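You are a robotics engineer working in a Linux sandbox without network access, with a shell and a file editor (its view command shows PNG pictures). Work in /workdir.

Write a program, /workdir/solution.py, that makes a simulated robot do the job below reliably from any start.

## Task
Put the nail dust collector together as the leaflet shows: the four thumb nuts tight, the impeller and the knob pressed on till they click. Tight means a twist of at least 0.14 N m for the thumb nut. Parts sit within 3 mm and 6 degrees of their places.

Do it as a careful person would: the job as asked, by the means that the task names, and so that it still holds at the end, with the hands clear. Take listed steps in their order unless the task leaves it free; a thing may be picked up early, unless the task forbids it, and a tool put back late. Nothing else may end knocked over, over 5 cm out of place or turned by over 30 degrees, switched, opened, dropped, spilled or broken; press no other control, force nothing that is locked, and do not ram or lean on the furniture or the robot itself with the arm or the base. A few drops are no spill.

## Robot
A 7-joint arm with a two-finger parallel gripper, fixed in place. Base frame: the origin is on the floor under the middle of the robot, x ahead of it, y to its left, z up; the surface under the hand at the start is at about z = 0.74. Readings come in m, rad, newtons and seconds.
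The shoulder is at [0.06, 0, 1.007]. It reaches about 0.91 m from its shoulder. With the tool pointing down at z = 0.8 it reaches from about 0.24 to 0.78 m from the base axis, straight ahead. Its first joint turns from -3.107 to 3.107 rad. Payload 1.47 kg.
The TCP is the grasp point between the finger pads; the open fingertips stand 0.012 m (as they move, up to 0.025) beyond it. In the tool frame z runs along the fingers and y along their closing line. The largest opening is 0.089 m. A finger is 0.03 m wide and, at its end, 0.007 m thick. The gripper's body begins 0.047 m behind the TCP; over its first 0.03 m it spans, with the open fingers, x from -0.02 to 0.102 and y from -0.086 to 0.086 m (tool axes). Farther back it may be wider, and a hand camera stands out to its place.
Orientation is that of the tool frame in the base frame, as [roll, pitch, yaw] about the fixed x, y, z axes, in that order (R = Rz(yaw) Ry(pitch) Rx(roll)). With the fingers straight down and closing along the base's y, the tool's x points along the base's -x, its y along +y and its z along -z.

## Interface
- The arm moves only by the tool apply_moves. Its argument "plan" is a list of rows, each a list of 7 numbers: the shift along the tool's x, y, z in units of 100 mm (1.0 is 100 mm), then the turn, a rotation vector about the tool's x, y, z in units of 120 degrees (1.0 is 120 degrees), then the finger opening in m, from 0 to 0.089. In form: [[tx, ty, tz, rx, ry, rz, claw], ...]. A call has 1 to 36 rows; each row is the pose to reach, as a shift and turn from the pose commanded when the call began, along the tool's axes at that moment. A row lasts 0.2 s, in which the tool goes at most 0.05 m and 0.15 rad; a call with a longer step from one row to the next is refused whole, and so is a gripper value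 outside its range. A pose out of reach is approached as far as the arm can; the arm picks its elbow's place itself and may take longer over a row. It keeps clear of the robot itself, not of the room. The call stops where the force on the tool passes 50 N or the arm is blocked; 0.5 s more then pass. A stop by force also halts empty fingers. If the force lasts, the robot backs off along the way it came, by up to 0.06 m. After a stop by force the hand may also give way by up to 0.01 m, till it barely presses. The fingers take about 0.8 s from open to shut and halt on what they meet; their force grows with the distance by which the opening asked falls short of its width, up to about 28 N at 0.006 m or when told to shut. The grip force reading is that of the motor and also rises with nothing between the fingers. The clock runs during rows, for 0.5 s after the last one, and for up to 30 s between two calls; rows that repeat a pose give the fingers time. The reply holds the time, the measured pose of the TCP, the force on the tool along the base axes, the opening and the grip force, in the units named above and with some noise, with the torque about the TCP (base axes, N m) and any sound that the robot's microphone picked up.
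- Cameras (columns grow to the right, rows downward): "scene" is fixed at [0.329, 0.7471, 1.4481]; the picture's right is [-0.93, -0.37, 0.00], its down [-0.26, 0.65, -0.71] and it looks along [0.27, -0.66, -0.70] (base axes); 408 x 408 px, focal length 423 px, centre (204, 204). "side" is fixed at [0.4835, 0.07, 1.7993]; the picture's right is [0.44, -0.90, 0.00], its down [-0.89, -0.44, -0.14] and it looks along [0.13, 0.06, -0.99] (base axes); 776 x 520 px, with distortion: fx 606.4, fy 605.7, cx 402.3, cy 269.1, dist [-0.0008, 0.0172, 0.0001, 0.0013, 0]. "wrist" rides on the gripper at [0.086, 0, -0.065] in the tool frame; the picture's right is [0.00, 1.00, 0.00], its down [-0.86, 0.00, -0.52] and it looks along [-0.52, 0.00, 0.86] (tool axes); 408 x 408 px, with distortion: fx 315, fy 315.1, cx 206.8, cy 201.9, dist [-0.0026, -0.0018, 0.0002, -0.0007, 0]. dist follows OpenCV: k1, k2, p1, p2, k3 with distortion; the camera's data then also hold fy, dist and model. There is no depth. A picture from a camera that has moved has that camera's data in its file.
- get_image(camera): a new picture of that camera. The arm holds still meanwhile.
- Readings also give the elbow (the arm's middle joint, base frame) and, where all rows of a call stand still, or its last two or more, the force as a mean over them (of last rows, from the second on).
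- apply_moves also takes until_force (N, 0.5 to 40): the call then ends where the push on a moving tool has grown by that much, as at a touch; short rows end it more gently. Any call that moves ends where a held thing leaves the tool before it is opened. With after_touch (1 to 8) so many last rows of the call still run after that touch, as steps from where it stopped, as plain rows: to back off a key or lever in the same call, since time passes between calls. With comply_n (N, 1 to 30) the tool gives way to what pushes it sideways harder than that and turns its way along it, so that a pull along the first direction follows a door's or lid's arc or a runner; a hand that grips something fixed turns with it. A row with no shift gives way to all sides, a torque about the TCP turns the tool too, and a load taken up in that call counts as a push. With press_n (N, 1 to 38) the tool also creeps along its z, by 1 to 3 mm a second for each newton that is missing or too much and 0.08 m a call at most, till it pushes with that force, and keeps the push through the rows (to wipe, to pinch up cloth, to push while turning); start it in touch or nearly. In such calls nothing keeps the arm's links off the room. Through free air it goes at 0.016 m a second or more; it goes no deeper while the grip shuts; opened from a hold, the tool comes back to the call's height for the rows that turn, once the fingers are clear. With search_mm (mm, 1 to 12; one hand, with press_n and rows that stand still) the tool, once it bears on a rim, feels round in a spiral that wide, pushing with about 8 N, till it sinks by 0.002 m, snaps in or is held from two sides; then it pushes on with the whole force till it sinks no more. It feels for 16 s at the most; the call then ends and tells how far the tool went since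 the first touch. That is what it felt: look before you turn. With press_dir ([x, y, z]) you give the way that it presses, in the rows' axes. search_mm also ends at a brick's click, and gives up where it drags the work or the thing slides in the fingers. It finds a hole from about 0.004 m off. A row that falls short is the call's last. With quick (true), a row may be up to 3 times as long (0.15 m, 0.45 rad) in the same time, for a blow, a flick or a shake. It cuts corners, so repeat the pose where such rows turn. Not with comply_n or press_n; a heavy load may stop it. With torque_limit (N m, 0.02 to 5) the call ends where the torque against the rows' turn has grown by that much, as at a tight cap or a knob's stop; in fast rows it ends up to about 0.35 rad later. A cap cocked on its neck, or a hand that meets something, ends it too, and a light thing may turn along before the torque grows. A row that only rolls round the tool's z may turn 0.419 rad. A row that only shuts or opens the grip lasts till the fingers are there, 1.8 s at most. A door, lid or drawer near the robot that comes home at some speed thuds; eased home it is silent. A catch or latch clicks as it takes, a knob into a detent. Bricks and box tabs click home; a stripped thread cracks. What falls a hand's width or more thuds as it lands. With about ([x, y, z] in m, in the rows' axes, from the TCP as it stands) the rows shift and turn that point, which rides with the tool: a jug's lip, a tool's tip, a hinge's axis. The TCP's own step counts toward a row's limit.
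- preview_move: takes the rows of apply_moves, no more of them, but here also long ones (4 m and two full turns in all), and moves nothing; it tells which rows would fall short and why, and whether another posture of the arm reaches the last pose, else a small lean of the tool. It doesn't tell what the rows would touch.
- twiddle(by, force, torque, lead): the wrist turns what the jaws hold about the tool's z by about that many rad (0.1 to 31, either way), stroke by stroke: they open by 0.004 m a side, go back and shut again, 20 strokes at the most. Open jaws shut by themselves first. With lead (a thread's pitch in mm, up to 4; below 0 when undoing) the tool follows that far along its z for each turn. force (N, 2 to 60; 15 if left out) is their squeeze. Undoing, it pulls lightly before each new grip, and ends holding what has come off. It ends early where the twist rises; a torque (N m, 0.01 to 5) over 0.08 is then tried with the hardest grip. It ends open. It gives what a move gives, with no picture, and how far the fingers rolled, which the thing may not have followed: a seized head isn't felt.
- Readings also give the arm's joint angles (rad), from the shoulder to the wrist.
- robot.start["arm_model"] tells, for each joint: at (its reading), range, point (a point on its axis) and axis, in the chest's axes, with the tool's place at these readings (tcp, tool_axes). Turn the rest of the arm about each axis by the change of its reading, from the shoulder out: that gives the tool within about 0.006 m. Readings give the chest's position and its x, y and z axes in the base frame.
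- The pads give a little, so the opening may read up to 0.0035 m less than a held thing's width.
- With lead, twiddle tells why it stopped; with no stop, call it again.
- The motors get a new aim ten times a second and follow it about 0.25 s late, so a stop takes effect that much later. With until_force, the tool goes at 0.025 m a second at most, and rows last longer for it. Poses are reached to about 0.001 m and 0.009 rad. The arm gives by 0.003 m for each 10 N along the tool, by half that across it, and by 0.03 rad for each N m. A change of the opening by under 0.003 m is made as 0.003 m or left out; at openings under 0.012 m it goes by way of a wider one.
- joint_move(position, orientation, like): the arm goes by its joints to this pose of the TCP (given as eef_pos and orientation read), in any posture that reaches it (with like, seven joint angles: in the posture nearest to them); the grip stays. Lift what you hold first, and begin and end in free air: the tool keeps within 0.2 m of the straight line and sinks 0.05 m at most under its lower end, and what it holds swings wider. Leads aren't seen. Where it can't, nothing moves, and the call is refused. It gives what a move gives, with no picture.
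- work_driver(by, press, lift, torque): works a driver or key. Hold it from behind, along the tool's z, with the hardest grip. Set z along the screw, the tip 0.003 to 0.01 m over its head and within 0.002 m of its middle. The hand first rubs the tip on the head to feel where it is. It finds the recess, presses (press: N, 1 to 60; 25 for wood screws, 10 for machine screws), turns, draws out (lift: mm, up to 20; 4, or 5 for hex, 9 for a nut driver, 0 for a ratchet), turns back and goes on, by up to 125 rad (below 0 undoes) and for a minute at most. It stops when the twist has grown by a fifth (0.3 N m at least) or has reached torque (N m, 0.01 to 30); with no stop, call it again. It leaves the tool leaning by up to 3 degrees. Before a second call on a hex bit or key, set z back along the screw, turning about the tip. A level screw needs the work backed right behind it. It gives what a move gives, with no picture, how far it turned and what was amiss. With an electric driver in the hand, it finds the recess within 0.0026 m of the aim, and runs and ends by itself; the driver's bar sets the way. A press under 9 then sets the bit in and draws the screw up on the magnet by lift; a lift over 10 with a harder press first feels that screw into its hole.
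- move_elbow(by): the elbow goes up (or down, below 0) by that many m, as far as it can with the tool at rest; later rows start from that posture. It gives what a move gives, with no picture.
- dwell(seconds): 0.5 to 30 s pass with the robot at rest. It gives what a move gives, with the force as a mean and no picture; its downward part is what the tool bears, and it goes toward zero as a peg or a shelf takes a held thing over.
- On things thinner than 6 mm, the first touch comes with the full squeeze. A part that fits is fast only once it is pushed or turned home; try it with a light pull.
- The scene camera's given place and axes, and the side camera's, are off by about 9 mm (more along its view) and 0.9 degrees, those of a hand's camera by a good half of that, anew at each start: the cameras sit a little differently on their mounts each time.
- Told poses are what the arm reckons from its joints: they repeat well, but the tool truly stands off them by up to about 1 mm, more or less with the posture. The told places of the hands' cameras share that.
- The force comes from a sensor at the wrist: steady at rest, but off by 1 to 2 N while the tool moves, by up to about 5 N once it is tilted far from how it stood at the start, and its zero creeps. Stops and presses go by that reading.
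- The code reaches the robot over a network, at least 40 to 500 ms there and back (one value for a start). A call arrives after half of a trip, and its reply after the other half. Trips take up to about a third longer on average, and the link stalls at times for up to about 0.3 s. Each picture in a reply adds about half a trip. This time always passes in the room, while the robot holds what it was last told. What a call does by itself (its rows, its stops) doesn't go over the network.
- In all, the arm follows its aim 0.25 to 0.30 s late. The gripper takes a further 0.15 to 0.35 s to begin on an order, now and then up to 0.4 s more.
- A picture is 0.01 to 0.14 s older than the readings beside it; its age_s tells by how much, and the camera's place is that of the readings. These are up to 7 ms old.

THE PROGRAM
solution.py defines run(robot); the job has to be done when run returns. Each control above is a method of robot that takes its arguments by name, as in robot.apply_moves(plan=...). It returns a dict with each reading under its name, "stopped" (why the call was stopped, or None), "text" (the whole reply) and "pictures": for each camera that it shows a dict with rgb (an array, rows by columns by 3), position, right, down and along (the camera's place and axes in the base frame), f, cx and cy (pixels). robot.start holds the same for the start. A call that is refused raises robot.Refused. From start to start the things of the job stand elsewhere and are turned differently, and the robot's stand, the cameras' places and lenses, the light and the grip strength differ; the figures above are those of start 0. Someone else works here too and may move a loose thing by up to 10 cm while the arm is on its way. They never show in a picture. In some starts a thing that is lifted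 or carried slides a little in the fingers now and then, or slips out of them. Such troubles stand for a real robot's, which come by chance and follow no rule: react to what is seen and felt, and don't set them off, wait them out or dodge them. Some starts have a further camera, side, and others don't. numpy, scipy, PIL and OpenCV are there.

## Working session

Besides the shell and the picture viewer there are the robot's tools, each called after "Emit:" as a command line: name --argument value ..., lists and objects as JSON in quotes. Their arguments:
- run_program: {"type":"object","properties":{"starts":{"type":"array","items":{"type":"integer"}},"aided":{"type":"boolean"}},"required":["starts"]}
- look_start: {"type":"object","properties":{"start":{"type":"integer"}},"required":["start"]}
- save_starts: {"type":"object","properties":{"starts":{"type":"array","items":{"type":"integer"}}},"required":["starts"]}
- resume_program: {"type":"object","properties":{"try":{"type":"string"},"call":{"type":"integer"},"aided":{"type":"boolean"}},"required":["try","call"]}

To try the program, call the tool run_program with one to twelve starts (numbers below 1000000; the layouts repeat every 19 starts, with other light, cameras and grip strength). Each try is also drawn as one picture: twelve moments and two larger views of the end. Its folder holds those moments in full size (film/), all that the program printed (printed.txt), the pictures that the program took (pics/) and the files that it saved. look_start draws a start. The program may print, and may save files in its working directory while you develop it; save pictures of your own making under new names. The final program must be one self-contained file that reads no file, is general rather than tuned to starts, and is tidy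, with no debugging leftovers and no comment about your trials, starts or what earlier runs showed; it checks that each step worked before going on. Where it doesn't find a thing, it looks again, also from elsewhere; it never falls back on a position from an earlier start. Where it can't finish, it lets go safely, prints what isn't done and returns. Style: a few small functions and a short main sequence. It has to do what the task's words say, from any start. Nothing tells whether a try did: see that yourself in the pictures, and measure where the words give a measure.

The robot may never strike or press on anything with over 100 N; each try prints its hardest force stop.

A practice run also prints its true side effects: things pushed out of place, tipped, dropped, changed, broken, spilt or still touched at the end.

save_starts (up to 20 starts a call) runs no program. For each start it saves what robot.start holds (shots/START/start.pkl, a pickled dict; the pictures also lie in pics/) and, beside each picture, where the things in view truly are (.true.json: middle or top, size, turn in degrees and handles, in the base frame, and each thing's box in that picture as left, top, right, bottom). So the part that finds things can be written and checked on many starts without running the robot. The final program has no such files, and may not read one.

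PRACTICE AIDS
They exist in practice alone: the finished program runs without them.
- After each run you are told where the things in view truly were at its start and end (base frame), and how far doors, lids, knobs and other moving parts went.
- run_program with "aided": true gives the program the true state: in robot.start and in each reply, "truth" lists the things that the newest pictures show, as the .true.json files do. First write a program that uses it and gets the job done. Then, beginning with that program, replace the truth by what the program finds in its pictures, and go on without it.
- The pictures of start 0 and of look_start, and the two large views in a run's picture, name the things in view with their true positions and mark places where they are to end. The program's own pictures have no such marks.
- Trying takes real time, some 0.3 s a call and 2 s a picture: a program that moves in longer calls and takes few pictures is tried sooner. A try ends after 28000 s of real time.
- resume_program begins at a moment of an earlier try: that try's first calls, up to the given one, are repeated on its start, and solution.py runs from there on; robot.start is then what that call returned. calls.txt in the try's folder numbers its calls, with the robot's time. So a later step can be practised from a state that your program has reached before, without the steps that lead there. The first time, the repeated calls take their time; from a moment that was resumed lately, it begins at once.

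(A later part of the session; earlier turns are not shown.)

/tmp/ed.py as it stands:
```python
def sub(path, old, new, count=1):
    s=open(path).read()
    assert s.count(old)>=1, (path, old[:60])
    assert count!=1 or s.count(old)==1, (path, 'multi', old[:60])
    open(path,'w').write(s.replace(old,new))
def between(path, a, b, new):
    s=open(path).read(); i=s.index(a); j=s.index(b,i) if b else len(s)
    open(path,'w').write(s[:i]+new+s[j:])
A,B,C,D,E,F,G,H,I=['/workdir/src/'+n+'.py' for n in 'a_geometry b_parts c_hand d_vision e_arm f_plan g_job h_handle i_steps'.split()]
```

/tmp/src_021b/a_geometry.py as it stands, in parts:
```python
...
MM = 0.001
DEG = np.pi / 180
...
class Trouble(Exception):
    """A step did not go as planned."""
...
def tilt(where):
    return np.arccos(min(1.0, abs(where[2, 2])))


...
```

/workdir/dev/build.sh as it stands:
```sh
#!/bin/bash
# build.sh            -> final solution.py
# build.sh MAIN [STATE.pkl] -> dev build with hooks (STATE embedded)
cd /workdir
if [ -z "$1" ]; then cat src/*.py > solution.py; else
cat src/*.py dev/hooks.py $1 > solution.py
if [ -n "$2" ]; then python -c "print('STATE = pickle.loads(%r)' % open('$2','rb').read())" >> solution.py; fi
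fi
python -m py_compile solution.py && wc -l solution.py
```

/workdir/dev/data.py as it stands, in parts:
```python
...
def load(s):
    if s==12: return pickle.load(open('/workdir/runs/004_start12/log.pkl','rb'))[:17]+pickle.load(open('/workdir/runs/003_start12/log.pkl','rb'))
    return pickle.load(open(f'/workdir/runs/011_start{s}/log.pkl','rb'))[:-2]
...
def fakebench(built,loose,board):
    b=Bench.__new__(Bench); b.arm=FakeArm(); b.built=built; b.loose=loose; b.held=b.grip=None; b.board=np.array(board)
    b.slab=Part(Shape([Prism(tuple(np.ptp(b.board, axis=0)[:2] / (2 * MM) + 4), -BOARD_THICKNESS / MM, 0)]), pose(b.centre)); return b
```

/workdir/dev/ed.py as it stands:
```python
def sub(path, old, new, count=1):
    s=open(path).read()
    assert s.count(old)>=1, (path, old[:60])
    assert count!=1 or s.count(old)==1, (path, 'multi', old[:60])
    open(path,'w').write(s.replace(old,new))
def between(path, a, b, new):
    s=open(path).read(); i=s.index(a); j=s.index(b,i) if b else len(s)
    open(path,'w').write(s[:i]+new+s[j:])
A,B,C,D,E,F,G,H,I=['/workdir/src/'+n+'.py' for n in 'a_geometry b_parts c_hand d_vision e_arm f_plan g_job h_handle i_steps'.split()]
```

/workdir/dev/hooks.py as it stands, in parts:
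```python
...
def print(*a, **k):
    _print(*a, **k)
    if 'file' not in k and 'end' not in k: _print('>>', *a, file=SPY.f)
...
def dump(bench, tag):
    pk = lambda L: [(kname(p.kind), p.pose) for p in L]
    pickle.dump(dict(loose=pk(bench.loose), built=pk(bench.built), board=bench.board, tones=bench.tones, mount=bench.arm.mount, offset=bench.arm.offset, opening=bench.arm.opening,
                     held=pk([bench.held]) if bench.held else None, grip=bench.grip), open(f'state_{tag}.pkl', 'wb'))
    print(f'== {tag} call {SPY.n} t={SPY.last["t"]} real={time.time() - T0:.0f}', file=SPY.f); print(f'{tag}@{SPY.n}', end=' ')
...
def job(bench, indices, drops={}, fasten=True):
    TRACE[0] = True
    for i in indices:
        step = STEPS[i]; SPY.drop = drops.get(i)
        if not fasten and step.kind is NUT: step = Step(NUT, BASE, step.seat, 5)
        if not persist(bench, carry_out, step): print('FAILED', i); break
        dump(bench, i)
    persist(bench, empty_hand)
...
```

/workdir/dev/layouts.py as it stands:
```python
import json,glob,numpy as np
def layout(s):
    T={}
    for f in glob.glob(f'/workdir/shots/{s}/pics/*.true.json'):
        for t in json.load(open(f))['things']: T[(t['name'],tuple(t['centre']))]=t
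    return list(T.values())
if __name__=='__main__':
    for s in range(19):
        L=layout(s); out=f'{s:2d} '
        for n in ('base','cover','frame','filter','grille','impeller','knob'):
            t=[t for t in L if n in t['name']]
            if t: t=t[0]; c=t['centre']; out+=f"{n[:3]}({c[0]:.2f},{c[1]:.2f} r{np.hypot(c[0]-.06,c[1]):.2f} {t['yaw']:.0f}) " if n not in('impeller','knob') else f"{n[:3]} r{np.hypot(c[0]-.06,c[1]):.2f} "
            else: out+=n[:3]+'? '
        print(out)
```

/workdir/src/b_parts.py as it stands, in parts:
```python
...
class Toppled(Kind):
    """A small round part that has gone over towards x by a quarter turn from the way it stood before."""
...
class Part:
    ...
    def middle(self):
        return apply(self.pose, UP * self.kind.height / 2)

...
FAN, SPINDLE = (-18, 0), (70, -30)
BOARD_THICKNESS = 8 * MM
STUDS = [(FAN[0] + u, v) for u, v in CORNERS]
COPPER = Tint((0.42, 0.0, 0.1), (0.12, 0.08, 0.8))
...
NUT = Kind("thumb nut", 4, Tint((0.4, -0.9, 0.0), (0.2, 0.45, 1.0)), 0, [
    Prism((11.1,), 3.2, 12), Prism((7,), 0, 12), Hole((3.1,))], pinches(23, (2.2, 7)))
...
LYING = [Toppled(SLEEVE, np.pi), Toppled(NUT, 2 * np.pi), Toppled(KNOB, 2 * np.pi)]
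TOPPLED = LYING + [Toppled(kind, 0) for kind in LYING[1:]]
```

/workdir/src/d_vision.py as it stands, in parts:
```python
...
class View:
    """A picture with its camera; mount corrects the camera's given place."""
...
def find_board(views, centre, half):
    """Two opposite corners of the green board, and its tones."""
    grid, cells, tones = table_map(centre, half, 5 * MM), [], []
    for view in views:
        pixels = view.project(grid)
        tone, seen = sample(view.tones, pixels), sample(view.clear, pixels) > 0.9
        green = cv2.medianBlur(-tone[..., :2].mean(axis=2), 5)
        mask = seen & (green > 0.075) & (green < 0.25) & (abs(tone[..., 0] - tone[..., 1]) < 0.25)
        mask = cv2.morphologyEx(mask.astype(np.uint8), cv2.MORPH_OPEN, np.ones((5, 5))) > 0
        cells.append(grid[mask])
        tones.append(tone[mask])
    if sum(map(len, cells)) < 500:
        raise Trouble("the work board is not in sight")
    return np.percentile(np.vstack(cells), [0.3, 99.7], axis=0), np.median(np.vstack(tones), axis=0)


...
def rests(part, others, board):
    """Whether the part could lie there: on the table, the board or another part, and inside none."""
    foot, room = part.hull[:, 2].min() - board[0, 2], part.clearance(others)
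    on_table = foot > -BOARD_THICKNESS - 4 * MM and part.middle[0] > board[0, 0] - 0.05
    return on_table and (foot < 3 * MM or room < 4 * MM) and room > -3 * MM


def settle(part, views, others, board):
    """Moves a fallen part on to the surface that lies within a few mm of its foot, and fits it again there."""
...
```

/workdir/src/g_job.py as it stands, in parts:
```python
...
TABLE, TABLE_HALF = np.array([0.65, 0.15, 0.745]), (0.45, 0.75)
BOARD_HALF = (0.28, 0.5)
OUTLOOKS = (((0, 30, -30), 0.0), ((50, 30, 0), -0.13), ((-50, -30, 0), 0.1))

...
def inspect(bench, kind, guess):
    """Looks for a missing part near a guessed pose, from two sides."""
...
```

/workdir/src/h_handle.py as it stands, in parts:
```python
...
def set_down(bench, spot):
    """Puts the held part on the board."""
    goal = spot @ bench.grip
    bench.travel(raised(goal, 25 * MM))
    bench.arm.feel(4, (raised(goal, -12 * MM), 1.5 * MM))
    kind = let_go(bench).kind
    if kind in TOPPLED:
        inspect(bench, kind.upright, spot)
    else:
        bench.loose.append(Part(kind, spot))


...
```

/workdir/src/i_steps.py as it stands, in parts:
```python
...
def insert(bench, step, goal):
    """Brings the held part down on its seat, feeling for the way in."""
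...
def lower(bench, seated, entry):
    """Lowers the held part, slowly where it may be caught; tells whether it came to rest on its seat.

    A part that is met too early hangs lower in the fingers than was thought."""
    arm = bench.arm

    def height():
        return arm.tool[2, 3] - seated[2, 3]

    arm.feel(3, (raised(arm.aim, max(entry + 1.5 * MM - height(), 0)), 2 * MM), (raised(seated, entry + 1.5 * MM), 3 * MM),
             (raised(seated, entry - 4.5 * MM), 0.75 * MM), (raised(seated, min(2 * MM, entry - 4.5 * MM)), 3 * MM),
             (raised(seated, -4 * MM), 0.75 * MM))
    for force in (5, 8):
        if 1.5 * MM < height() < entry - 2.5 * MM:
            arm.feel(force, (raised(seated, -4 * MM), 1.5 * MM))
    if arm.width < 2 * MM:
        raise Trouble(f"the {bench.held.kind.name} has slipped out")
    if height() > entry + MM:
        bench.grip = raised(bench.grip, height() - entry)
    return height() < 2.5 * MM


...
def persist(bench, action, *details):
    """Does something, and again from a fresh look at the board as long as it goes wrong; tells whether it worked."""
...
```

```bash
cd /workdir; cat dev/t_insp.py; cat dev/t_fetch.py | head -40
```

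```text
import sys,time; sys.path.insert(0,'/workdir/dev')
from data import *
import data
N={k.name:k for k in KINDS}|{k.name+'_L':k for k in LYING}|{k.name+'_I':k for k in TOPPLED[3:]}
def nm(k): return k.name+('_L' if k in LYING else '_I' if k in TOPPLED else '')
_fit=data.fit; log=[]
def spy(part,views,others,spread,axes=np.eye(4)):
    s=_fit(part,views,others,spread,axes); log.append((s,nm(part.kind),spread[3],part)); return s
data.fit=spy
for run in sys.argv[1:]:
    run,*only=run.split(':')
    L=pickle.load(open(f'/workdir/runs/{run}/log.pkl','rb')); d=pickle.load(open(f'/workdir/runs/{run}/state_r.pkl','rb'))
    for i,p in enumerate(L):
        if 'inspect' not in p or only and str(i) not in only: continue
        q=p['inspect']; kind=N[q['kind']]
        if kind in (COVER,FILTER,GRILLE,FRAME) and not only: continue
        vs=[View(x,d['mount'],toolof(x)@d['offset'],x['o']['gripper_width']) for x in L[i-1:i+1]]
        others=[Part(N[n],T) for n,T in q['others']]; log.clear(); t=time.time()
        guess=q['guess'] if 'guess' in q else pose(q['place']); level=d['board'][0,2]
        part=data.recognise_fallen(kind,vs,others,d['board'],d['tones'],guess)
        T=[t for x in L[i-1:i+1] for t in x['truth'] or [] if any(n in t['name'] and k is kind for n,k in KD.items()) and all(norm(o.middle-t['centre'])>.005 for o in others if o.kind.upright is kind)]
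        T=min(T,key=lambda t:norm(t['centre'][:2]-guess[:2,3])) if T else None
        best={}
        for s,n,g,pp in log:
            if rests(pp,others,d['board']): best[n[-2:] if '_' in n else 'U',g]=max(best.get((n[-2:] if '_' in n else 'U',g),0),s)
        ok = (part is None and (T is None or norm(T['centre'][:2]-guess[:2,3])>.07)) or (part and T and norm(part.middle-T['centre'])<.003 and (abs({'_L':90,'_I':180}.get(nm(part.kind)[-2:],0)-T['tilt'])<20 or kind is SLEEVE and T['tilt']==180 and part.kind is SLEEVE))
        print('ok ' if ok else 'BAD',run[4:],i,part and (nm(part.kind),(part.middle*1000).round().astype(int).tolist(),f'y{heading(part.pose)/DEG:.0f} t{tilt(part.pose)/DEG:.0f}'),T and (T['centre'],T['yaw'],T['tilt']),' '.join(f'{k[0][-1]}{k[1]}:{v*100:.0f}' for k,v in sorted(best.items())),f'{time.time()-t:.0f}s',flush=True)
import sys,time; sys.path.insert(0,'/workdir/dev')
import data
from data import *
from t_plan import world
LOG=[]
def pick_up(b,part,grip,hold):
    b.loose.remove(part); b.held,b.grip=part,grip; LOG.append(f'pick {kname(part.kind)} h{part.kind.handles.index(hold) if hold in part.kind.handles else "t"} lean{tilt(grip)/DEG:.0f} at{part.pose[:2,3].round(3).tolist()} y{heading(part.pose)/DEG:.0f} rate{rate(b,part.pose@grip,hold.width*MM+FINGER_ROOM):.1f}')
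def set_down(b,spot):
    k=b.held.kind; b.held=None
    if tilt(spot)>.1: k=k.before; spot=pose((*spot[:2,3],b.centre[2]),heading(spot))
    b.loose.append(Part(k,spot)); LOG.append(f'put {spot[:2,3].round(3).tolist()} y{heading(spot)/DEG:.0f}')
class A:
    snags=[]; aim=np.eye(4)
    def feel(s,f,leg): s.shift=leg[0]
def let_go(b):
    p=b.held; b.held=None; p.pose=b.arm.shift@p.pose; LOG.append(f'drag {p.pose[:2,3].round(3).tolist()}'); return p
data.pick_up,data.set_down,data.let_go=pick_up,set_down,let_go
def try_fetch(b,st):
    LOG.clear(); b.arm=A(); t=time.time()
    try: data.fetch(b,st.kind,st.place(b)); LOG.append('OK')
    except Trouble as e: LOG.append(f'TROUBLE {e}')
    return ' | '.join(LOG)+f' {time.time()-t:.0f}s'
if __name__=='__main__':
  for s in map(int,sys.argv[1:]):
    b=world(s)
    for st in STEPS[:10]:
        p=next(p for p in b.loose if p.kind is st.kind); b.loose.remove(p); p.pose=st.place(b); b.built.append(p)
    print(s,try_fetch(b,STEPS[10]),flush=True)
```

```bash
cd /workdir; python - <<'EOF'
exec(open('/workdir/dev/ed.py').read())
sub('/workdir/dev/t_insp.py','''        T=[t for x''','''        z0=part and part.middle[2]
        if part: data.settle(part,vs,others+[fakebench([],[],d['board']).slab],d['board']); print(f'dz{(part.middle[2]-z0)*1000:+.1f}',end=' ')
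        T=[t for x''')
sub('/workdir/dev/t_insp.py',"""' '.join(f'{k[0][-1]}{k[1]}:{v*100:.0f}' for k,v in sorted(best.items())),""","")
sub('/workdir/dev/t_insp.py',"(part.middle*1000).round().astype(int).tolist()","(part.middle*1000).round(1).tolist()")
sub('/workdir/dev/t_fetch.py',"data.pick_up,data.set_down,data.let_go=pick_up,set_down,let_go","data.take_hold=data.pick_up=pick_up; data.set_down,data.let_go=set_down,let_go")
EOF
(timeout 550 python dev/t_insp.py 021_start1 021_start4 > /tmp/o1 2>&1 & timeout 550 python dev/t_insp.py 021_start8 021_start11 > /tmp/o2 2>&1; wait); grep -h dz /tmp/o1 /tmp/o2 | head -36; grep -c BAD /tmp/o1 /tmp/o2
```

```text
dz+0.2 ok  start1 12 ('knob', [499.8, 456.1, 755.5], 'y0 t0') ([0.501, 0.455, 0.756], -2.0, 0) 21s
dz+0.4 ok  start1 19 ('sleeve', [504.1, 422.0, 753.2], 'y0 t0') ([0.505, 0.421, 0.754], 167.0, 0) 16s
dz-0.5 ok  start1 26 ('thumb nut', [500.1, 451.1, 753.2], 'y0 t0') ([0.501, 0.45, 0.754], -120.0, 0) 26s
dz+0.4 ok  start1 32 ('knob', [630.7, 462.8, 755.5], 'y0 t0') ([0.632, 0.462, 0.756], 97.0, 0) 24s
dz-0.4 ok  start1 38 ('knob_I', [576.5, 410.8, 755.6], 'y0 t0') ([0.578, 0.41, 0.756], -121.0, 180) 18s
dz-1.1 BAD start1 41 ('knob', [483.5, 383.3, 760.7], 'y-0 t33') ([0.485, 0.382, 0.762], -89.0, 145) 20s
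dz-0.6 ok  start1 47 ('sleeve_L', [502.6, 392.9, 754.9], 'y105 t0') ([0.504, 0.392, 0.756], -168.0, 90) 14s
dz-0.0 ok  start1 50 ('sleeve', [611.5, 181.6, 753.3], 'y0 t0') ([0.613, 0.18, 0.754], 105.0, 180) 14s
dz+0.0 ok  start8 12 ('sleeve', [509.7, 346.1, 755.5], 'y0 t0') ([0.51, 0.348, 0.754], 16.0, 0) 15s
dz+0.8 ok  start8 22 ('thumb nut', [430.9, 286.3, 755.4], 'y0 t0') ([0.432, 0.287, 0.754], -56.0, 0) 26s
dz+0.2 ok  start8 31 ('thumb nut', [496.7, 255.2, 755.5], 'y0 t0') ([0.497, 0.256, 0.754], -71.0, 0) 30s
dz+2.5 BAD start8 37 ('thumb nut', [523.0, 377.3, 755.4], 'y0 t0') ([0.524, 0.379, 0.754], 22.0, 180) 25s
dz-1.0 ok  start8 44 ('knob_I', [568.3, 313.2, 757.8], 'y0 t0') ([0.569, 0.314, 0.756], -15.0, 180) 20s
dz-0.6 ok  start8 53 ('knob_I', [568.4, 313.1, 757.9], 'y0 t0') ([0.569, 0.314, 0.756], -15.0, 180) 21s
dz-0.4 ok  start8 62 ('knob_I', [568.3, 313.0, 758.0], 'y0 t0') ([0.569, 0.314, 0.756], -15.0, 180) 21s
dz-0.4 ok  start8 65 ('knob_I', [415.8, 429.4, 757.9], 'y0 t0') ([0.416, 0.431, 0.756], -130.0, 180) 20s
dz-0.2 ok  start8 68 ('knob_L', [538.7, 331.3, 761.4], 'y-59 t0') ([0.539, 0.332, 0.76], -60.0, 88) 20s
dz-1.0 ok  start8 74 ('sleeve_L', [485.4, 314.3, 757.2], 'y111 t0') ([0.486, 0.315, 0.756], -170.0, 90) 15s
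dz-1.1 ok  start8 77 ('sleeve', [612.3, -121.3, 755.4], 'y0 t0') ([0.613, -0.121, 0.754], 75.0, 0) 13s
dz-2.4 ok  start11 12 ('sleeve', [555.3, 397.1, 753.1], 'y0 t0') ([0.557, 0.398, 0.754], 26.0, 0) 10s
dz-0.2 ok  start11 19 ('thumb nut', [551.3, 402.0, 753.1], 'y0 t0') ([0.553, 0.403, 0.754], -156.0, 0) 20s
dz-1.8 ok  start11 26 ('knob', [555.2, 404.2, 755.5], 'y0 t0') ([0.556, 0.404, 0.756], 129.0, 0) 16s
dz+0.0 BAD start11 35 ('knob', [550.4, 406.4, 752.9], 'y150 t28') ([0.556, 0.404, 0.756], 129.0, 0) 11s
dz+1.8 ok  start11 43 ('knob', [555.2, 404.2, 755.5], 'y0 t0') ([0.556, 0.404, 0.756], 129.0, 0) 7s
dz-1.8 ok  start11 49 ('sleeve', [581.7, 406.0, 753.1], 'y0 t0') ([0.583, 0.406, 0.754], -101.0, 0) 5s
dz-2.0 ok  start11 58 ('sleeve', [581.7, 406.4, 753.1], 'y0 t0') ([0.583, 0.406, 0.754], -101.0, 0) 6s
dz-1.4 ok  start11 67 ('sleeve', [581.7, 406.1, 753.1], 'y0 t0') ([0.583, 0.406, 0.754], -101.0, 0) 7s
dz-2.0 ok  start11 73 ('sleeve', [581.4, 406.1, 753.0], 'y0 t0') ([0.583, 0.406, 0.754], -101.0, 0) 7s
dz-1.6 ok  start11 82 ('sleeve', [581.5, 406.1, 753.1], 'y0 t0') ([0.583, 0.406, 0.754], -101.0, 0) 7s
dz+0.0 BAD start11 91 ('sleeve', [577.3, 408.4, 743.5], 'y0 t0') ([0.583, 0.406, 0.754], -101.0, 0) 5s
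dz-0.5 ok  start11 97 ('thumb nut', [585.3, 385.2, 753.2], 'y0 t0') ([0.587, 0.386, 0.754], 46.0, 0) 11s
/tmp/o1:5
/tmp/o2:3
```

```bash
cd /workdir; cat > /tmp/e2.py <<'EOF'
exec(open('/workdir/dev/ed.py').read())
sub(D,'''    on_table = foot > -BOARD_THICKNESS - 4 * MM and part.middle[0] > board[0, 0] - 0.05
''','''    beside = any((part.middle < board[0])[:2] | (part.middle > board[1])[:2])
    on_table = foot > -BOARD_THICKNESS * beside - 4 * MM and part.middle[0] > board[0, 0] - 0.05
''')
sub(B,'''TOPPLED = LYING + [Toppled(kind, 0) for kind in LYING[1:]]
''','''UPTURNED_NUT, UPTURNED_KNOB = (Toppled(kind, 0) for kind in LYING[1:])
TOPPLED = LYING + [UPTURNED_NUT, UPTURNED_KNOB]
''')
sub(H,'''    """Puts the held part on the board."""''','''    """Puts the held part on the board, and looks how a round one has settled."""''')
sub(H,'''    if kind in TOPPLED:
        inspect(bench, kind.upright, spot)
    else:
        bench.loose.append(Part(kind, spot))
''','''    if kind.upright.period or (kind is UPTURNED_NUT and tilt(spot) < DEG):
        bench.loose.append(Part(kind, spot))
    else:
        inspect(bench, kind.upright, spot)
''')
sub(I,'''    for force in (5, 8):
''','''    if bench.held.kind is NUT and not arm.stopped:
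        bench.held.kind = UPTURNED_NUT
        raise Trouble("the thumb nut slides over the thread, so it is upside down")
    for force in (5, 8):
''')
EOF
python /tmp/e2.py; dev/build.sh
# heights at which nuts met the thread in run 020
for r in 020_start0 020_start2 020_start12 020_start10 020_start3; do grep -B12 -E "^== (5|6|7|8) " runs/$r/calls.log | head -0; grep -E "until_force': 3" runs/$r/calls.log | grep -E "w=0.02[23]" | sed -E 's/ o=.*w=/ w=/; s/ q=\[[^]]*\]//' | cut -c1-150 | head -6; done
```

```text
1370 solution.py
91 apply {'plan': 19, 'until_force': 3} t=257.1 p=[0.7613, 0.1622, 0.8399] w=0.0235 stopped in row 13: the force on the tool changed by as much as was
140 apply {'plan': 20, 'until_force': 3} t=458.1 p=[0.6759, 0.0797, 0.8373] w=0.0232 stopped in row 15: the force on the tool changed by as much as wa
189 apply {'plan': 20, 'until_force': 3} t=660.1 p=[0.7589, 0.0798, 0.8378] w=0.0227 stopped in row 14: the force on the tool changed by as much as wa
238 apply {'plan': 20, 'until_force': 3} t=862.4 p=[0.675, 0.1609, 0.8376] w=0.0224 stopped in row 15: the force on the tool changed by as much as was
99 apply {'plan': 19, 'until_force': 3} t=271.6 p=[0.8065, 0.3595, 0.8419] w=0.0237 stopped in row 13: the force on the tool changed by as much as was
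190 apply {'plan': 19, 'until_force': 3} t=538.2 p=[0.7294, 0.2803, 0.8398] w=0.0224 stopped in row 15: the force on the tool changed by as much as wa
239 apply {'plan': 19, 'until_force': 3} t=742.2 p=[0.8099, 0.2763, 0.8421] w=0.0237 stopped in row 16: the force on the tool changed by as much as wa
310 apply {'plan': 20, 'until_force': 3} t=977.5 p=[0.7323, 0.3603, 0.8414] w=0.0237 stopped in row 14: the force on the tool changed by as much as wa
433 apply {'plan': 22, 'until_force': 3} t=1350.1 p=[0.7381, 0.2304, 0.8848] w=0.0237 stopped in row 22: the force on the tool changed by as much as w
137 apply {'plan': 21, 'until_force': 3} t=470.7 p=[0.5776, 0.0796, 0.837] w=0.0224 stopped in row 16: the force on the tool changed by as much as was
186 apply {'plan': 20, 'until_force': 3} t=687.3 p=[0.66, 0.0788, 0.8377] w=0.0224 stopped in row 15: the force on the tool changed by as much as was 
235 apply {'plan': 20, 'until_force': 3} t=901.8 p=[0.5782, 0.1607, 0.8374] w=0.0224 stopped in row 15: the force on the tool changed by as much as wa
90 apply {'plan': 19, 'until_force': 3} t=233.9 p=[0.7096, 0.1614, 0.8379] w=0.0223 stopped in row 13: the force on the tool changed by as much as was
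139 apply {'plan': 20, 'until_force': 3} t=429.1 p=[0.627, 0.079, 0.8389] w=0.0223 stopped in row 15: the force on the tool changed by as much as was 
237 apply {'plan': 19, 'until_force': 3} t=819.2 p=[0.6277, 0.1609, 0.8385] w=0.0223 stopped in row 14: the force on the tool changed by as much as wa
128 apply {'plan': 20, 'until_force': 3} t=433.6 p=[0.7636, 0.2625, 0.8456] w=0.0224 stopped in row 8: the force on the tool changed by as much as was
133 apply {'plan': 19, 'until_force': 3} t=441.0 p=[0.7632, 0.2618, 0.8462] w=0.0224 stopped in row 8: the force on the tool changed by as much as was
134 apply {'plan': 17, 'until_force': 3} t=442.9 p=[0.7636, 0.262, 0.8455] w=0.0224 stopped in row 5: the force on the tool changed by as much as was 
135 apply {'plan': 17, 'until_force': 3} t=445.3 p=[0.7634, 0.2623, 0.8454] w=0.0224 stopped in row 6: the force on the tool changed by as much as was
136 apply {'plan': 17, 'until_force': 3} t=447.6 p=[0.7625, 0.2626, 0.8465] w=0.0224 stopped in row 6: the force on the tool changed by as much as was
137 apply {'plan': 17, 'until_force': 3} t=449.3 p=[0.7612, 0.2622, 0.8468] w=0.0224 stopped in row 4: the force on the tool changed by as much as was
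```

Emit:
save_starts --starts '[100,101,102,103,104,105,106,107,108,109,110,111,112,113,114,115,116,117,118,119]'

```text
shots/100: start.pkl, pics/000_scene.true.json, pics/000_wrist.true.json, pics/000_side.true.json
shots/101: start.pkl, pics/000_scene.true.json, pics/000_wrist.true.json, pics/000_side.true.json
shots/102: start.pkl, pics/000_scene.true.json, pics/000_wrist.true.json, pics/000_side.true.json
shots/103: start.pkl, pics/000_scene.true.json, pics/000_wrist.true.json, pics/000_side.true.json
shots/104: start.pkl, pics/000_scene.true.json, pics/000_wrist.true.json, pics/000_side.true.json
shots/105: start.pkl, pics/000_scene.true.json, pics/000_wrist.true.json, pics/000_side.true.json
shots/106: start.pkl, pics/000_scene.true.json, pics/000_wrist.true.json, pics/000_side.true.json
shots/107: start.pkl, pics/000_scene.true.json, pics/000_wrist.true.json, pics/000_side.true.json
shots/108: start.pkl, pics/000_scene.true.json, pics/000_wrist.true.json, pics/000_side.true.json
shots/109: start.pkl, pics/000_scene.true.json, pics/000_wrist.true.json, pics/000_side.true.json
shots/110: start.pkl, pics/000_scene.true.json, pics/000_wrist.true.json, pics/000_side.true.json
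shots/111: start.pkl, pics/000_scene.true.json, pics/000_wrist.true.json, pics/000_side.true.json
shots/112: start.pkl, pics/000_scene.true.json, pics/000_wrist.true.json, pics/000_side.true.json
shots/113: start.pkl, pics/000_scene.true.json, pics/000_wrist.true.json, pics/000_side.true.json
shots/114: start.pkl, pics/000_scene.true.json, pics/000_wrist.true.json, pics/000_side.true.json
shots/115: start.pkl, pics/000_scene.true.json, pics/000_wrist.true.json, pics/000_side.true.json
shots/116: start.pkl, pics/000_scene.true.json, pics/000_wrist.true.json, pics/000_side.true.json
shots/117: start.pkl, pics/000_scene.true.json, pics/000_wrist.true.json, pics/000_side.true.json
shots/118: start.pkl, pics/000_scene.true.json, pics/000_wrist.true.json, pics/000_side.true.json
shots/119: start.pkl, pics/000_scene.true.json, pics/000_wrist.true.json, pics/000_side.true.json
```

```bash
cd /workdir; cat > dev/t_board.py <<'EOF'
import sys,json; sys.path.insert(0,'/workdir/dev')
from data import *
for s in sys.argv[1:]:
    st=pickle.load(open(f'/workdir/shots/{s}/start.pkl','rb'))
    T=[t for f in glob.glob(f'/workdir/shots/{s}/pics/*.true.json') for t in (lambda j: j if isinstance(j,list) else j.get('things',[]))(json.load(open(f)))]
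    base=next((t for t in T if 'base' in t['name']),None); c=np.array(base['centre'])[:2]-(0.065,0) if base else None
    out=[]
    for names in (['scene','side'],['scene'],['wrist']):
        try:
            vs=[View(p) for n,p in st['pictures'].items() if n in names]
            b,t=find_board(vs,TABLE,TABLE_HALF); out.append(f"{np.round((b.mean(0)[:2]-c)*1000).astype(int).tolist()} {np.round(np.ptp(b,axis=0)[:2]*1000).astype(int).tolist()} {t[:2].round(2).tolist()}")
        except Trouble as e: out.append('none')
    print(s,c.round(3).tolist(),' | '.join(out))
EOF
python dev/t_board.py $(seq 100 119) 2>&1 | sed 's/[0-9]\{12,\}//g' | cut -c1-170
```

```text
Traceback (most recent call last):
  File "/workdir/dev/t_board.py", line 11, in <module>
    b,t=find_board(vs,TABLE,TABLE_HALF); out.append(f"{np.round((b.mean(0)[:2]-c)*1000).astype(int).tolist()} {np.round(np.ptp(b,axis=0)[:2]*1000).astype(int).tolist()} {
                                                                 ~~~~~~~~~~~~~^~
TypeError: unsupported operand type(s) for -: 'float' and 'NoneType'
```

```bash
cd /workdir; head -c 400 shots/100/pics/000_scene.true.json
```

```text
{"time_s": 0.0, "things": [{"name": "damper sleeve", "centre": [0.588, 0.287, 0.754], "size": [0.016, 0.016, 0.012], "yaw": -90.0, "tilt": 0, "foot_top_z": [0.748, 0.76], "box": [215, 228, 223, 238]}, {"name": "damper sleeve", "centre": [0.588, 0.242, 0.754], "size": [0.016, 0.016, 0.012], "yaw": -90.0, "tilt": 0, "foot_top_z": [0.748, 0.76], "box": [226, 216, 233, 225]}, {"name": "damper sleeve",
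```

```bash
cd /workdir; grep -o '"name": "[^"]*"' shots/100/pics/000_scene.true.json | sort | uniq -c; for s in $(seq 100 119); do echo -n "$s:$(cat shots/$s/pics/*.true.json | grep -o '"name": "[^"]*base[^"]*"' | wc -l) "; done
```

```text
      1 "name": "collector cover"
      4 "name": "damper sleeve"
      1 "name": "fan frame"
      1 "name": "impeller"
      1 "name": "intake grille"
      1 "name": "pleated filter"
      1 "name": "speed knob"
      4 "name": "thumb nut"
100:0 101:3 102:0 103:3 104:0 105:0 106:3 107:3 108:0 109:0 110:3 111:3 112:3 113:0 114:0 115:3 116:3 117:3 118:0 119:0 
```

```bash
cd /workdir; rm -f v/a.png; python - <<'EOF'
import cv2,numpy as np
ims=[cv2.resize(cv2.imread(f'shots/{s}/pics/000_side.png'),(582,390)) for s in (100,101,102,104)]
cv2.imwrite('v/a.png',np.vstack([np.hstack(ims[:2]),np.hstack(ims[2:])]))
EOF
for s in $(seq 0 18); do echo -n "$s:$(cat shots/$s/pics/*.true.json | grep -o '"name": "[^"]*base[^"]*"' | wc -l) "; done; grep -o '"name": "[^"]*"' shots/100/pics/000_side.true.json | sort | uniq -c
```

```text
0:0 1:3 2:0 3:0 4:3 5:0 6:0 7:0 8:3 9:3 10:0 11:3 12:3 13:0 14:3 15:3 16:3 17:0 18:0       1 "name": "collector cover"
      4 "name": "damper sleeve"
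      1 "name": "fan frame"
      1 "name": "impeller"
      1 "name": "intake grille"
      1 "name": "pleated filter"
      1 "name": "speed knob"
      4 "name": "thumb nut"
```

View /workdir/v/a.png

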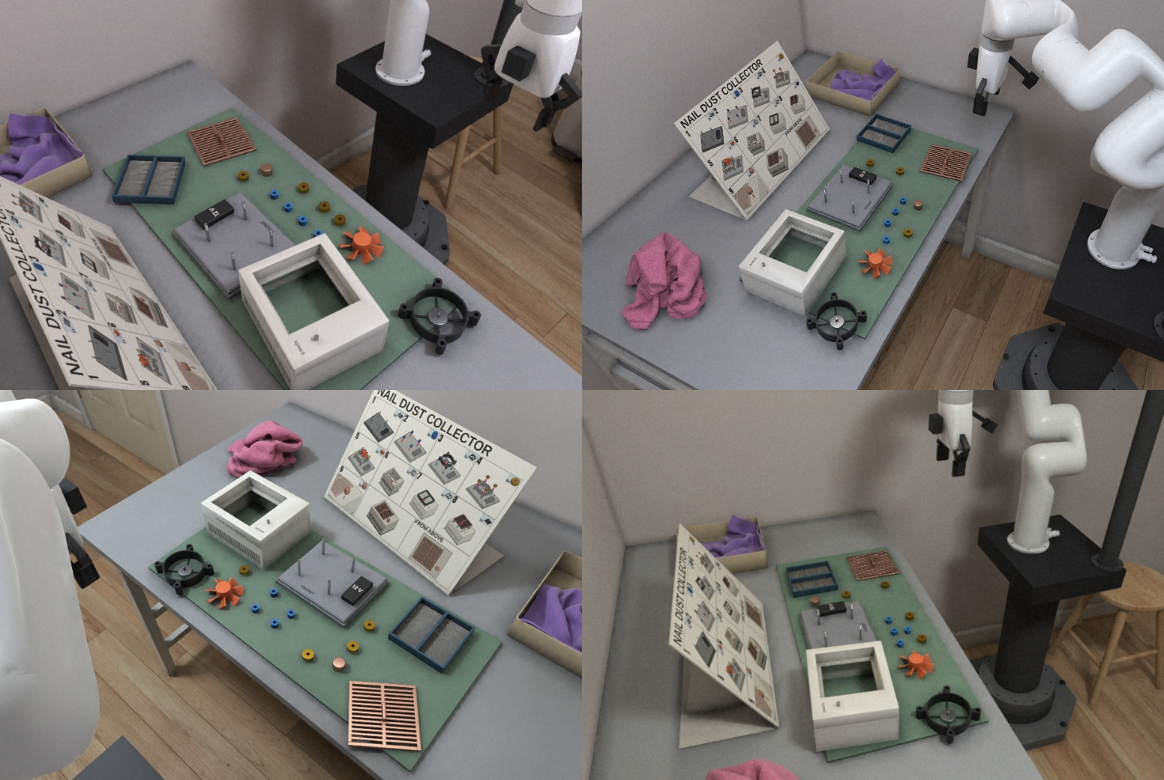

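```bash
cd /workdir; python - <<'EOF'
exec(open('/workdir/dev/ed.py').read())
sub('/workdir/dev/t_board.py',"base=next((t for t in T if 'base' in t['name']),None); c=np.array(base['centre'])[:2]-(0.065,0) if base else None","c=np.mean(list({tuple(t['centre'][:2]) for t in T if 'sleeve' in t['name']}),axis=0)")
sub('/workdir/dev/t_board.py',"(['scene','side'],['scene'],['wrist'])","(['scene','side'],['scene'])")
EOF
python dev/t_board.py $(seq 100 119) 2>&1 | sed -E 's/([0-9]\.[0-9]{2})[0-9]{6,}/\1/g' | cut -c1-170
```

```text
100 [0.588, 0.219] [72, -34] [360, 720] [-0.17, -0.07] | [85, -34] [345, 720] [-0.20, -0.07]
101 [0.582, 0.171] [68, -28] [360, 685] [-0.15, -0.10] | [55, -18] [335, 675] [-0.14, -0.10]
102 [0.529, 0.196] [76, -54] [350, 705] [-0.18, -0.10] | [69, -56] [335, 700] [-0.18, -0.11]
103 [0.474, 0.181] [83, 1] [365, 705] [-0.17, -0.10] | [101, 1] [340, 705] [-0.17, -0.10]
104 [0.58, 0.293] [80, -43] [340, 720] [-0.15, -0.15] | [85, -51] [340, 705] [-0.15, -0.14]
105 [0.538, 0.081] [182, 2] [590, 735] [-0.20, -0.09] | [190, -1] [585, 740] [-0.25, -0.10]
106 [0.488, 0.263] [60, -18] [345, 700] [-0.14, -0.10] | [65, -30] [335, 675] [-0.14, -0.10]
107 [0.495, 0.118] [65, -11] [340, 695] [-0.14, -0.10] | [70, -11] [330, 695] [-0.12, -0.10]
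108 [0.58, 0.146] [68, 0] [335, 710] [-0.20, -0.05] | [73, 0] [335, 710] [-0.20, -0.07]
109 [0.593, 0.219] [74, -14] [355, 700] [-0.10, -0.15] | [82, -11] [340, 695] [-0.10, -0.17]
110 [0.588, 0.169] [55, -49] [335, 700] [-0.17, -0.11] | [52, -29] [330, 670] [-0.17, -0.12]
111 [0.584, 0.122] [66, -17] [350, 690] [-0.15, -0.07] | [56, -11] [330, 682] [-0.15, -0.05]
112 [0.582, 0.161] [73, -28] [330, 695] [-0.17, -0.10] | [73, -16] [330, 660] [-0.18, -0.10]
113 [0.49, 0.326] [65, -3] [340, 685] [-0.15, -0.11] | [70, -6] [330, 690] [-0.15, -0.11]
114 [0.586, 0.122] [74, -29] [340, 775] [-0.18, -0.09] | [76, -59] [345, 715] [-0.18, -0.09]
115 [0.478, 0.319] [74, -29] [345, 720] [-0.18, -0.07] | [79, -32] [335, 715] [-0.21, -0.07]
116 [0.637, 0.294] [58, 14] [340, 715] [-0.17, -0.10] | [60, 34] [345, 685] [-0.15, -0.11]
117 [0.584, 0.214] [73, -33] [335, 692] [-0.20, -0.05] | [71, -37] [340, 685] [-0.18, -0.07]
118 [0.541, 0.148] [67, 12] [355, 700] [-0.17, -0.10] | [74, 14] [340, 705] [-0.17, -0.10]
119 [0.588, 0.219] [75, -44] [345, 740] [-0.10, -0.15] | [75, -49] [345, 730] [-0.12, -0.14]
```

```bash
cd /workdir; rm -f v/a.png; cat > /tmp/t.py <<'EOF'
import sys; sys.path.insert(0,'/workdir/dev')
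from data import *
st=pickle.load(open('/workdir/shots/105/start.pkl','rb')); ims=[]
for n in ('scene','side','wrist'):
    p=st['pictures'][n]; v=View(p); g=cv2.medianBlur(-v.tones[...,:2].mean(axis=2),5); m=(g>.075)&(g<.25)&(abs(v.tones[...,0]-v.tones[...,1])<.25)
    ims.append(np.vstack([cv2.resize(p['rgb'][...,::-1],(380,300)),cv2.resize(np.dstack([m*255]*3).astype(np.uint8),(380,300))]))
cv2.imwrite('/workdir/v/a.png',np.hstack(ims))
EOF
python /tmp/t.py
```

```text
(no output)
```

View /workdir/v/a.png

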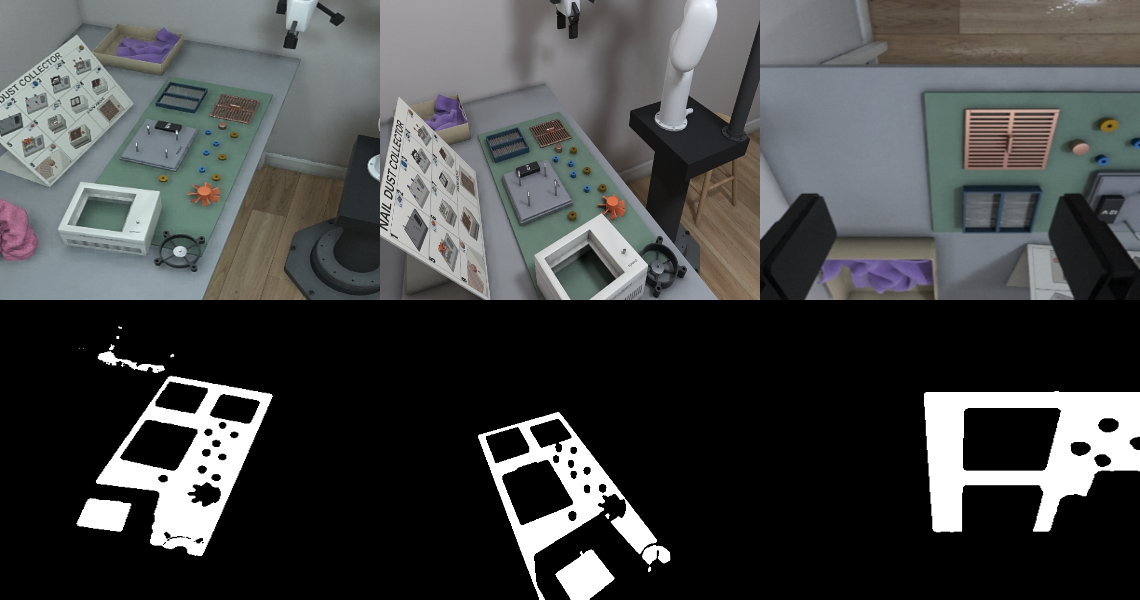

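```bash
cd /workdir; python - <<'EOF'
exec(open('/workdir/dev/ed.py').read())
sub(D,"(abs(tone[..., 0] - tone[..., 1]) < 0.25)","(abs(tone[..., 0] - tone[..., 1] + 0.06) < 0.2)")
sub(D,'''    if sum(map(len, cells)) < 500:
        raise Trouble("the work board is not in sight")
    return np.percentile(np.vstack(cells), [0.3, 99.7], axis=0), np.median(np.vstack(tones), axis=0)
''','''    cells = np.vstack(cells)
    if len(cells) < 500:
        raise Trouble("the work board is not in sight")
    cells = cells[np.all(abs(cells - np.median(cells, axis=0))[:, :2] < BOARD_HALF, axis=1)]
    return np.percentile(cells, [0.3, 99.7], axis=0), np.median(np.vstack(tones), axis=0)
''')
sub(G,"BOARD_HALF = (0.28, 0.5)\n","")
sub(B,"BOARD_THICKNESS = 8 * MM\n","BOARD_THICKNESS, BOARD_HALF = 8 * MM, (0.28, 0.5)\n")
EOF
python dev/t_board.py $(seq 100 119) $(seq 0 18) 2>&1 | sed -E 's/ \[-0\.[^]]*\]//g' | cut -c1-170 | awk '{printf "%s;  ", $0} NR%2==0{print ""}' | sed -E 's/\[0\.[0-9]+, 0\.[0-9]+\] //g'
```

```text
100 [72, -34] [360, 720] | [85, -34] [345, 720];  101 [68, -28] [360, 685] | [55, -18] [335, 675];  
102 [76, -54] [350, 705] | [69, -56] [335, 700];  103 [83, 1] [365, 705] | [101, 1] [340, 705];  
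104 [80, -43] [340, 720] | [85, -51] [340, 705];  105 [57, 7] [340, 725] | [62, 27] [330, 685];  
106 [60, -18] [345, 700] | [65, -30] [335, 675];  107 [65, -11] [340, 695] | [70, -11] [330, 695];  
108 [68, 0] [335, 710] | [73, 0] [335, 710];  109 [74, -14] [355, 700] | [82, -11] [340, 695];  
110 [55, -49] [335, 700] | [52, -29] [330, 670];  111 [66, -17] [350, 690] | [56, -11] [330, 683];  
112 [73, -28] [330, 695] | [73, -16] [330, 660];  113 [65, -3] [340, 685] | [70, -6] [330, 690];  
114 [74, -29] [340, 775] | [76, -59] [345, 715];  115 [74, -29] [345, 720] | [79, -32] [335, 715];  
116 [58, 14] [340, 715] | [60, 34] [345, 685];  117 [71, -32] [340, 695] | [71, -37] [340, 685];  
118 [67, 12] [355, 700] | [74, 14] [340, 705];  119 [75, -44] [345, 740] | [75, -49] [345, 730];  
0 [66, -29] [355, 715] | [56, -32] [335, 710];  1 [67, -32] [350, 705] | [59, -32] [335, 705];  
2 [58, 9] [330, 695] | [53, 19] [330, 685];  3 [71, -9] [360, 710] | [81, -9] [340, 710];  
4 [72, -11] [345, 705] | [79, -11] [340, 705];  5 [72, -27] [340, 705] | [67, -22] [330, 695];  
6 [78, -28] [360, 705] | [68, -21] [340, 700];  7 [61, -51] [330, 700] | [59, -49] [327, 695];  
8 [86, 14] [330, 700] | [88, 24] [325, 680];  9 [108, -46] [405, 695] | [128, -48] [375, 700];  
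10 [72, 12] [340, 705] | [80, -3] [335, 675];  11 [65, -35] [345, 675] | [75, -23] [335, 650];  
12 [45, -21] [340, 705] | [40, -21] [330, 705];  13 [70, 17] [350, 715] | [58, 37] [325, 675];  
14 [89, -56] [365, 765] | [104, -76] [345, 735];  15 [57, -34] [360, 690] | [72, -24] [330, 660];  
16 [86, -32] [340, 692] | [93, -32] [335, 690];  17 [68, -13] [340, 725] | [73, 9] [330, 690];  
18 [50, -26] [330, 680] | [47, -23] [325, 685];  
```

```bash
cd /workdir; cat > dev/m10.py <<'EOF'
def dev_main(bench):
    global ATTEMPTS
    ATTEMPTS = 6; CAP[0] = 7200
    persist(bench, get_ready); dump(bench, 'r')
    job(bench, range(14))
EOF
dev/build.sh dev/m10.py; timeout 300 python dev/t_plan.py 2 12 2>&1 | cut -c1-200 | tail -5
```

```text
1463 solution.py
2:  sle:32 sle:10 sle:25 sle:18 fan:32 thu:32[39,70] thu:10[10,150] thu:25[32,90] thu:18[32,130] imp:18 cov:FAIL fil:25 gri:25 kno:10 15
12:  sle:0 sle:0 sle:0 sle:0 fan:0/h3 thu:0[0,150] thu:0[0,150] thu:0[0,150] thu:0[0,150] imp:0 cov:0 fil:0 gri:0 kno:0 7
```

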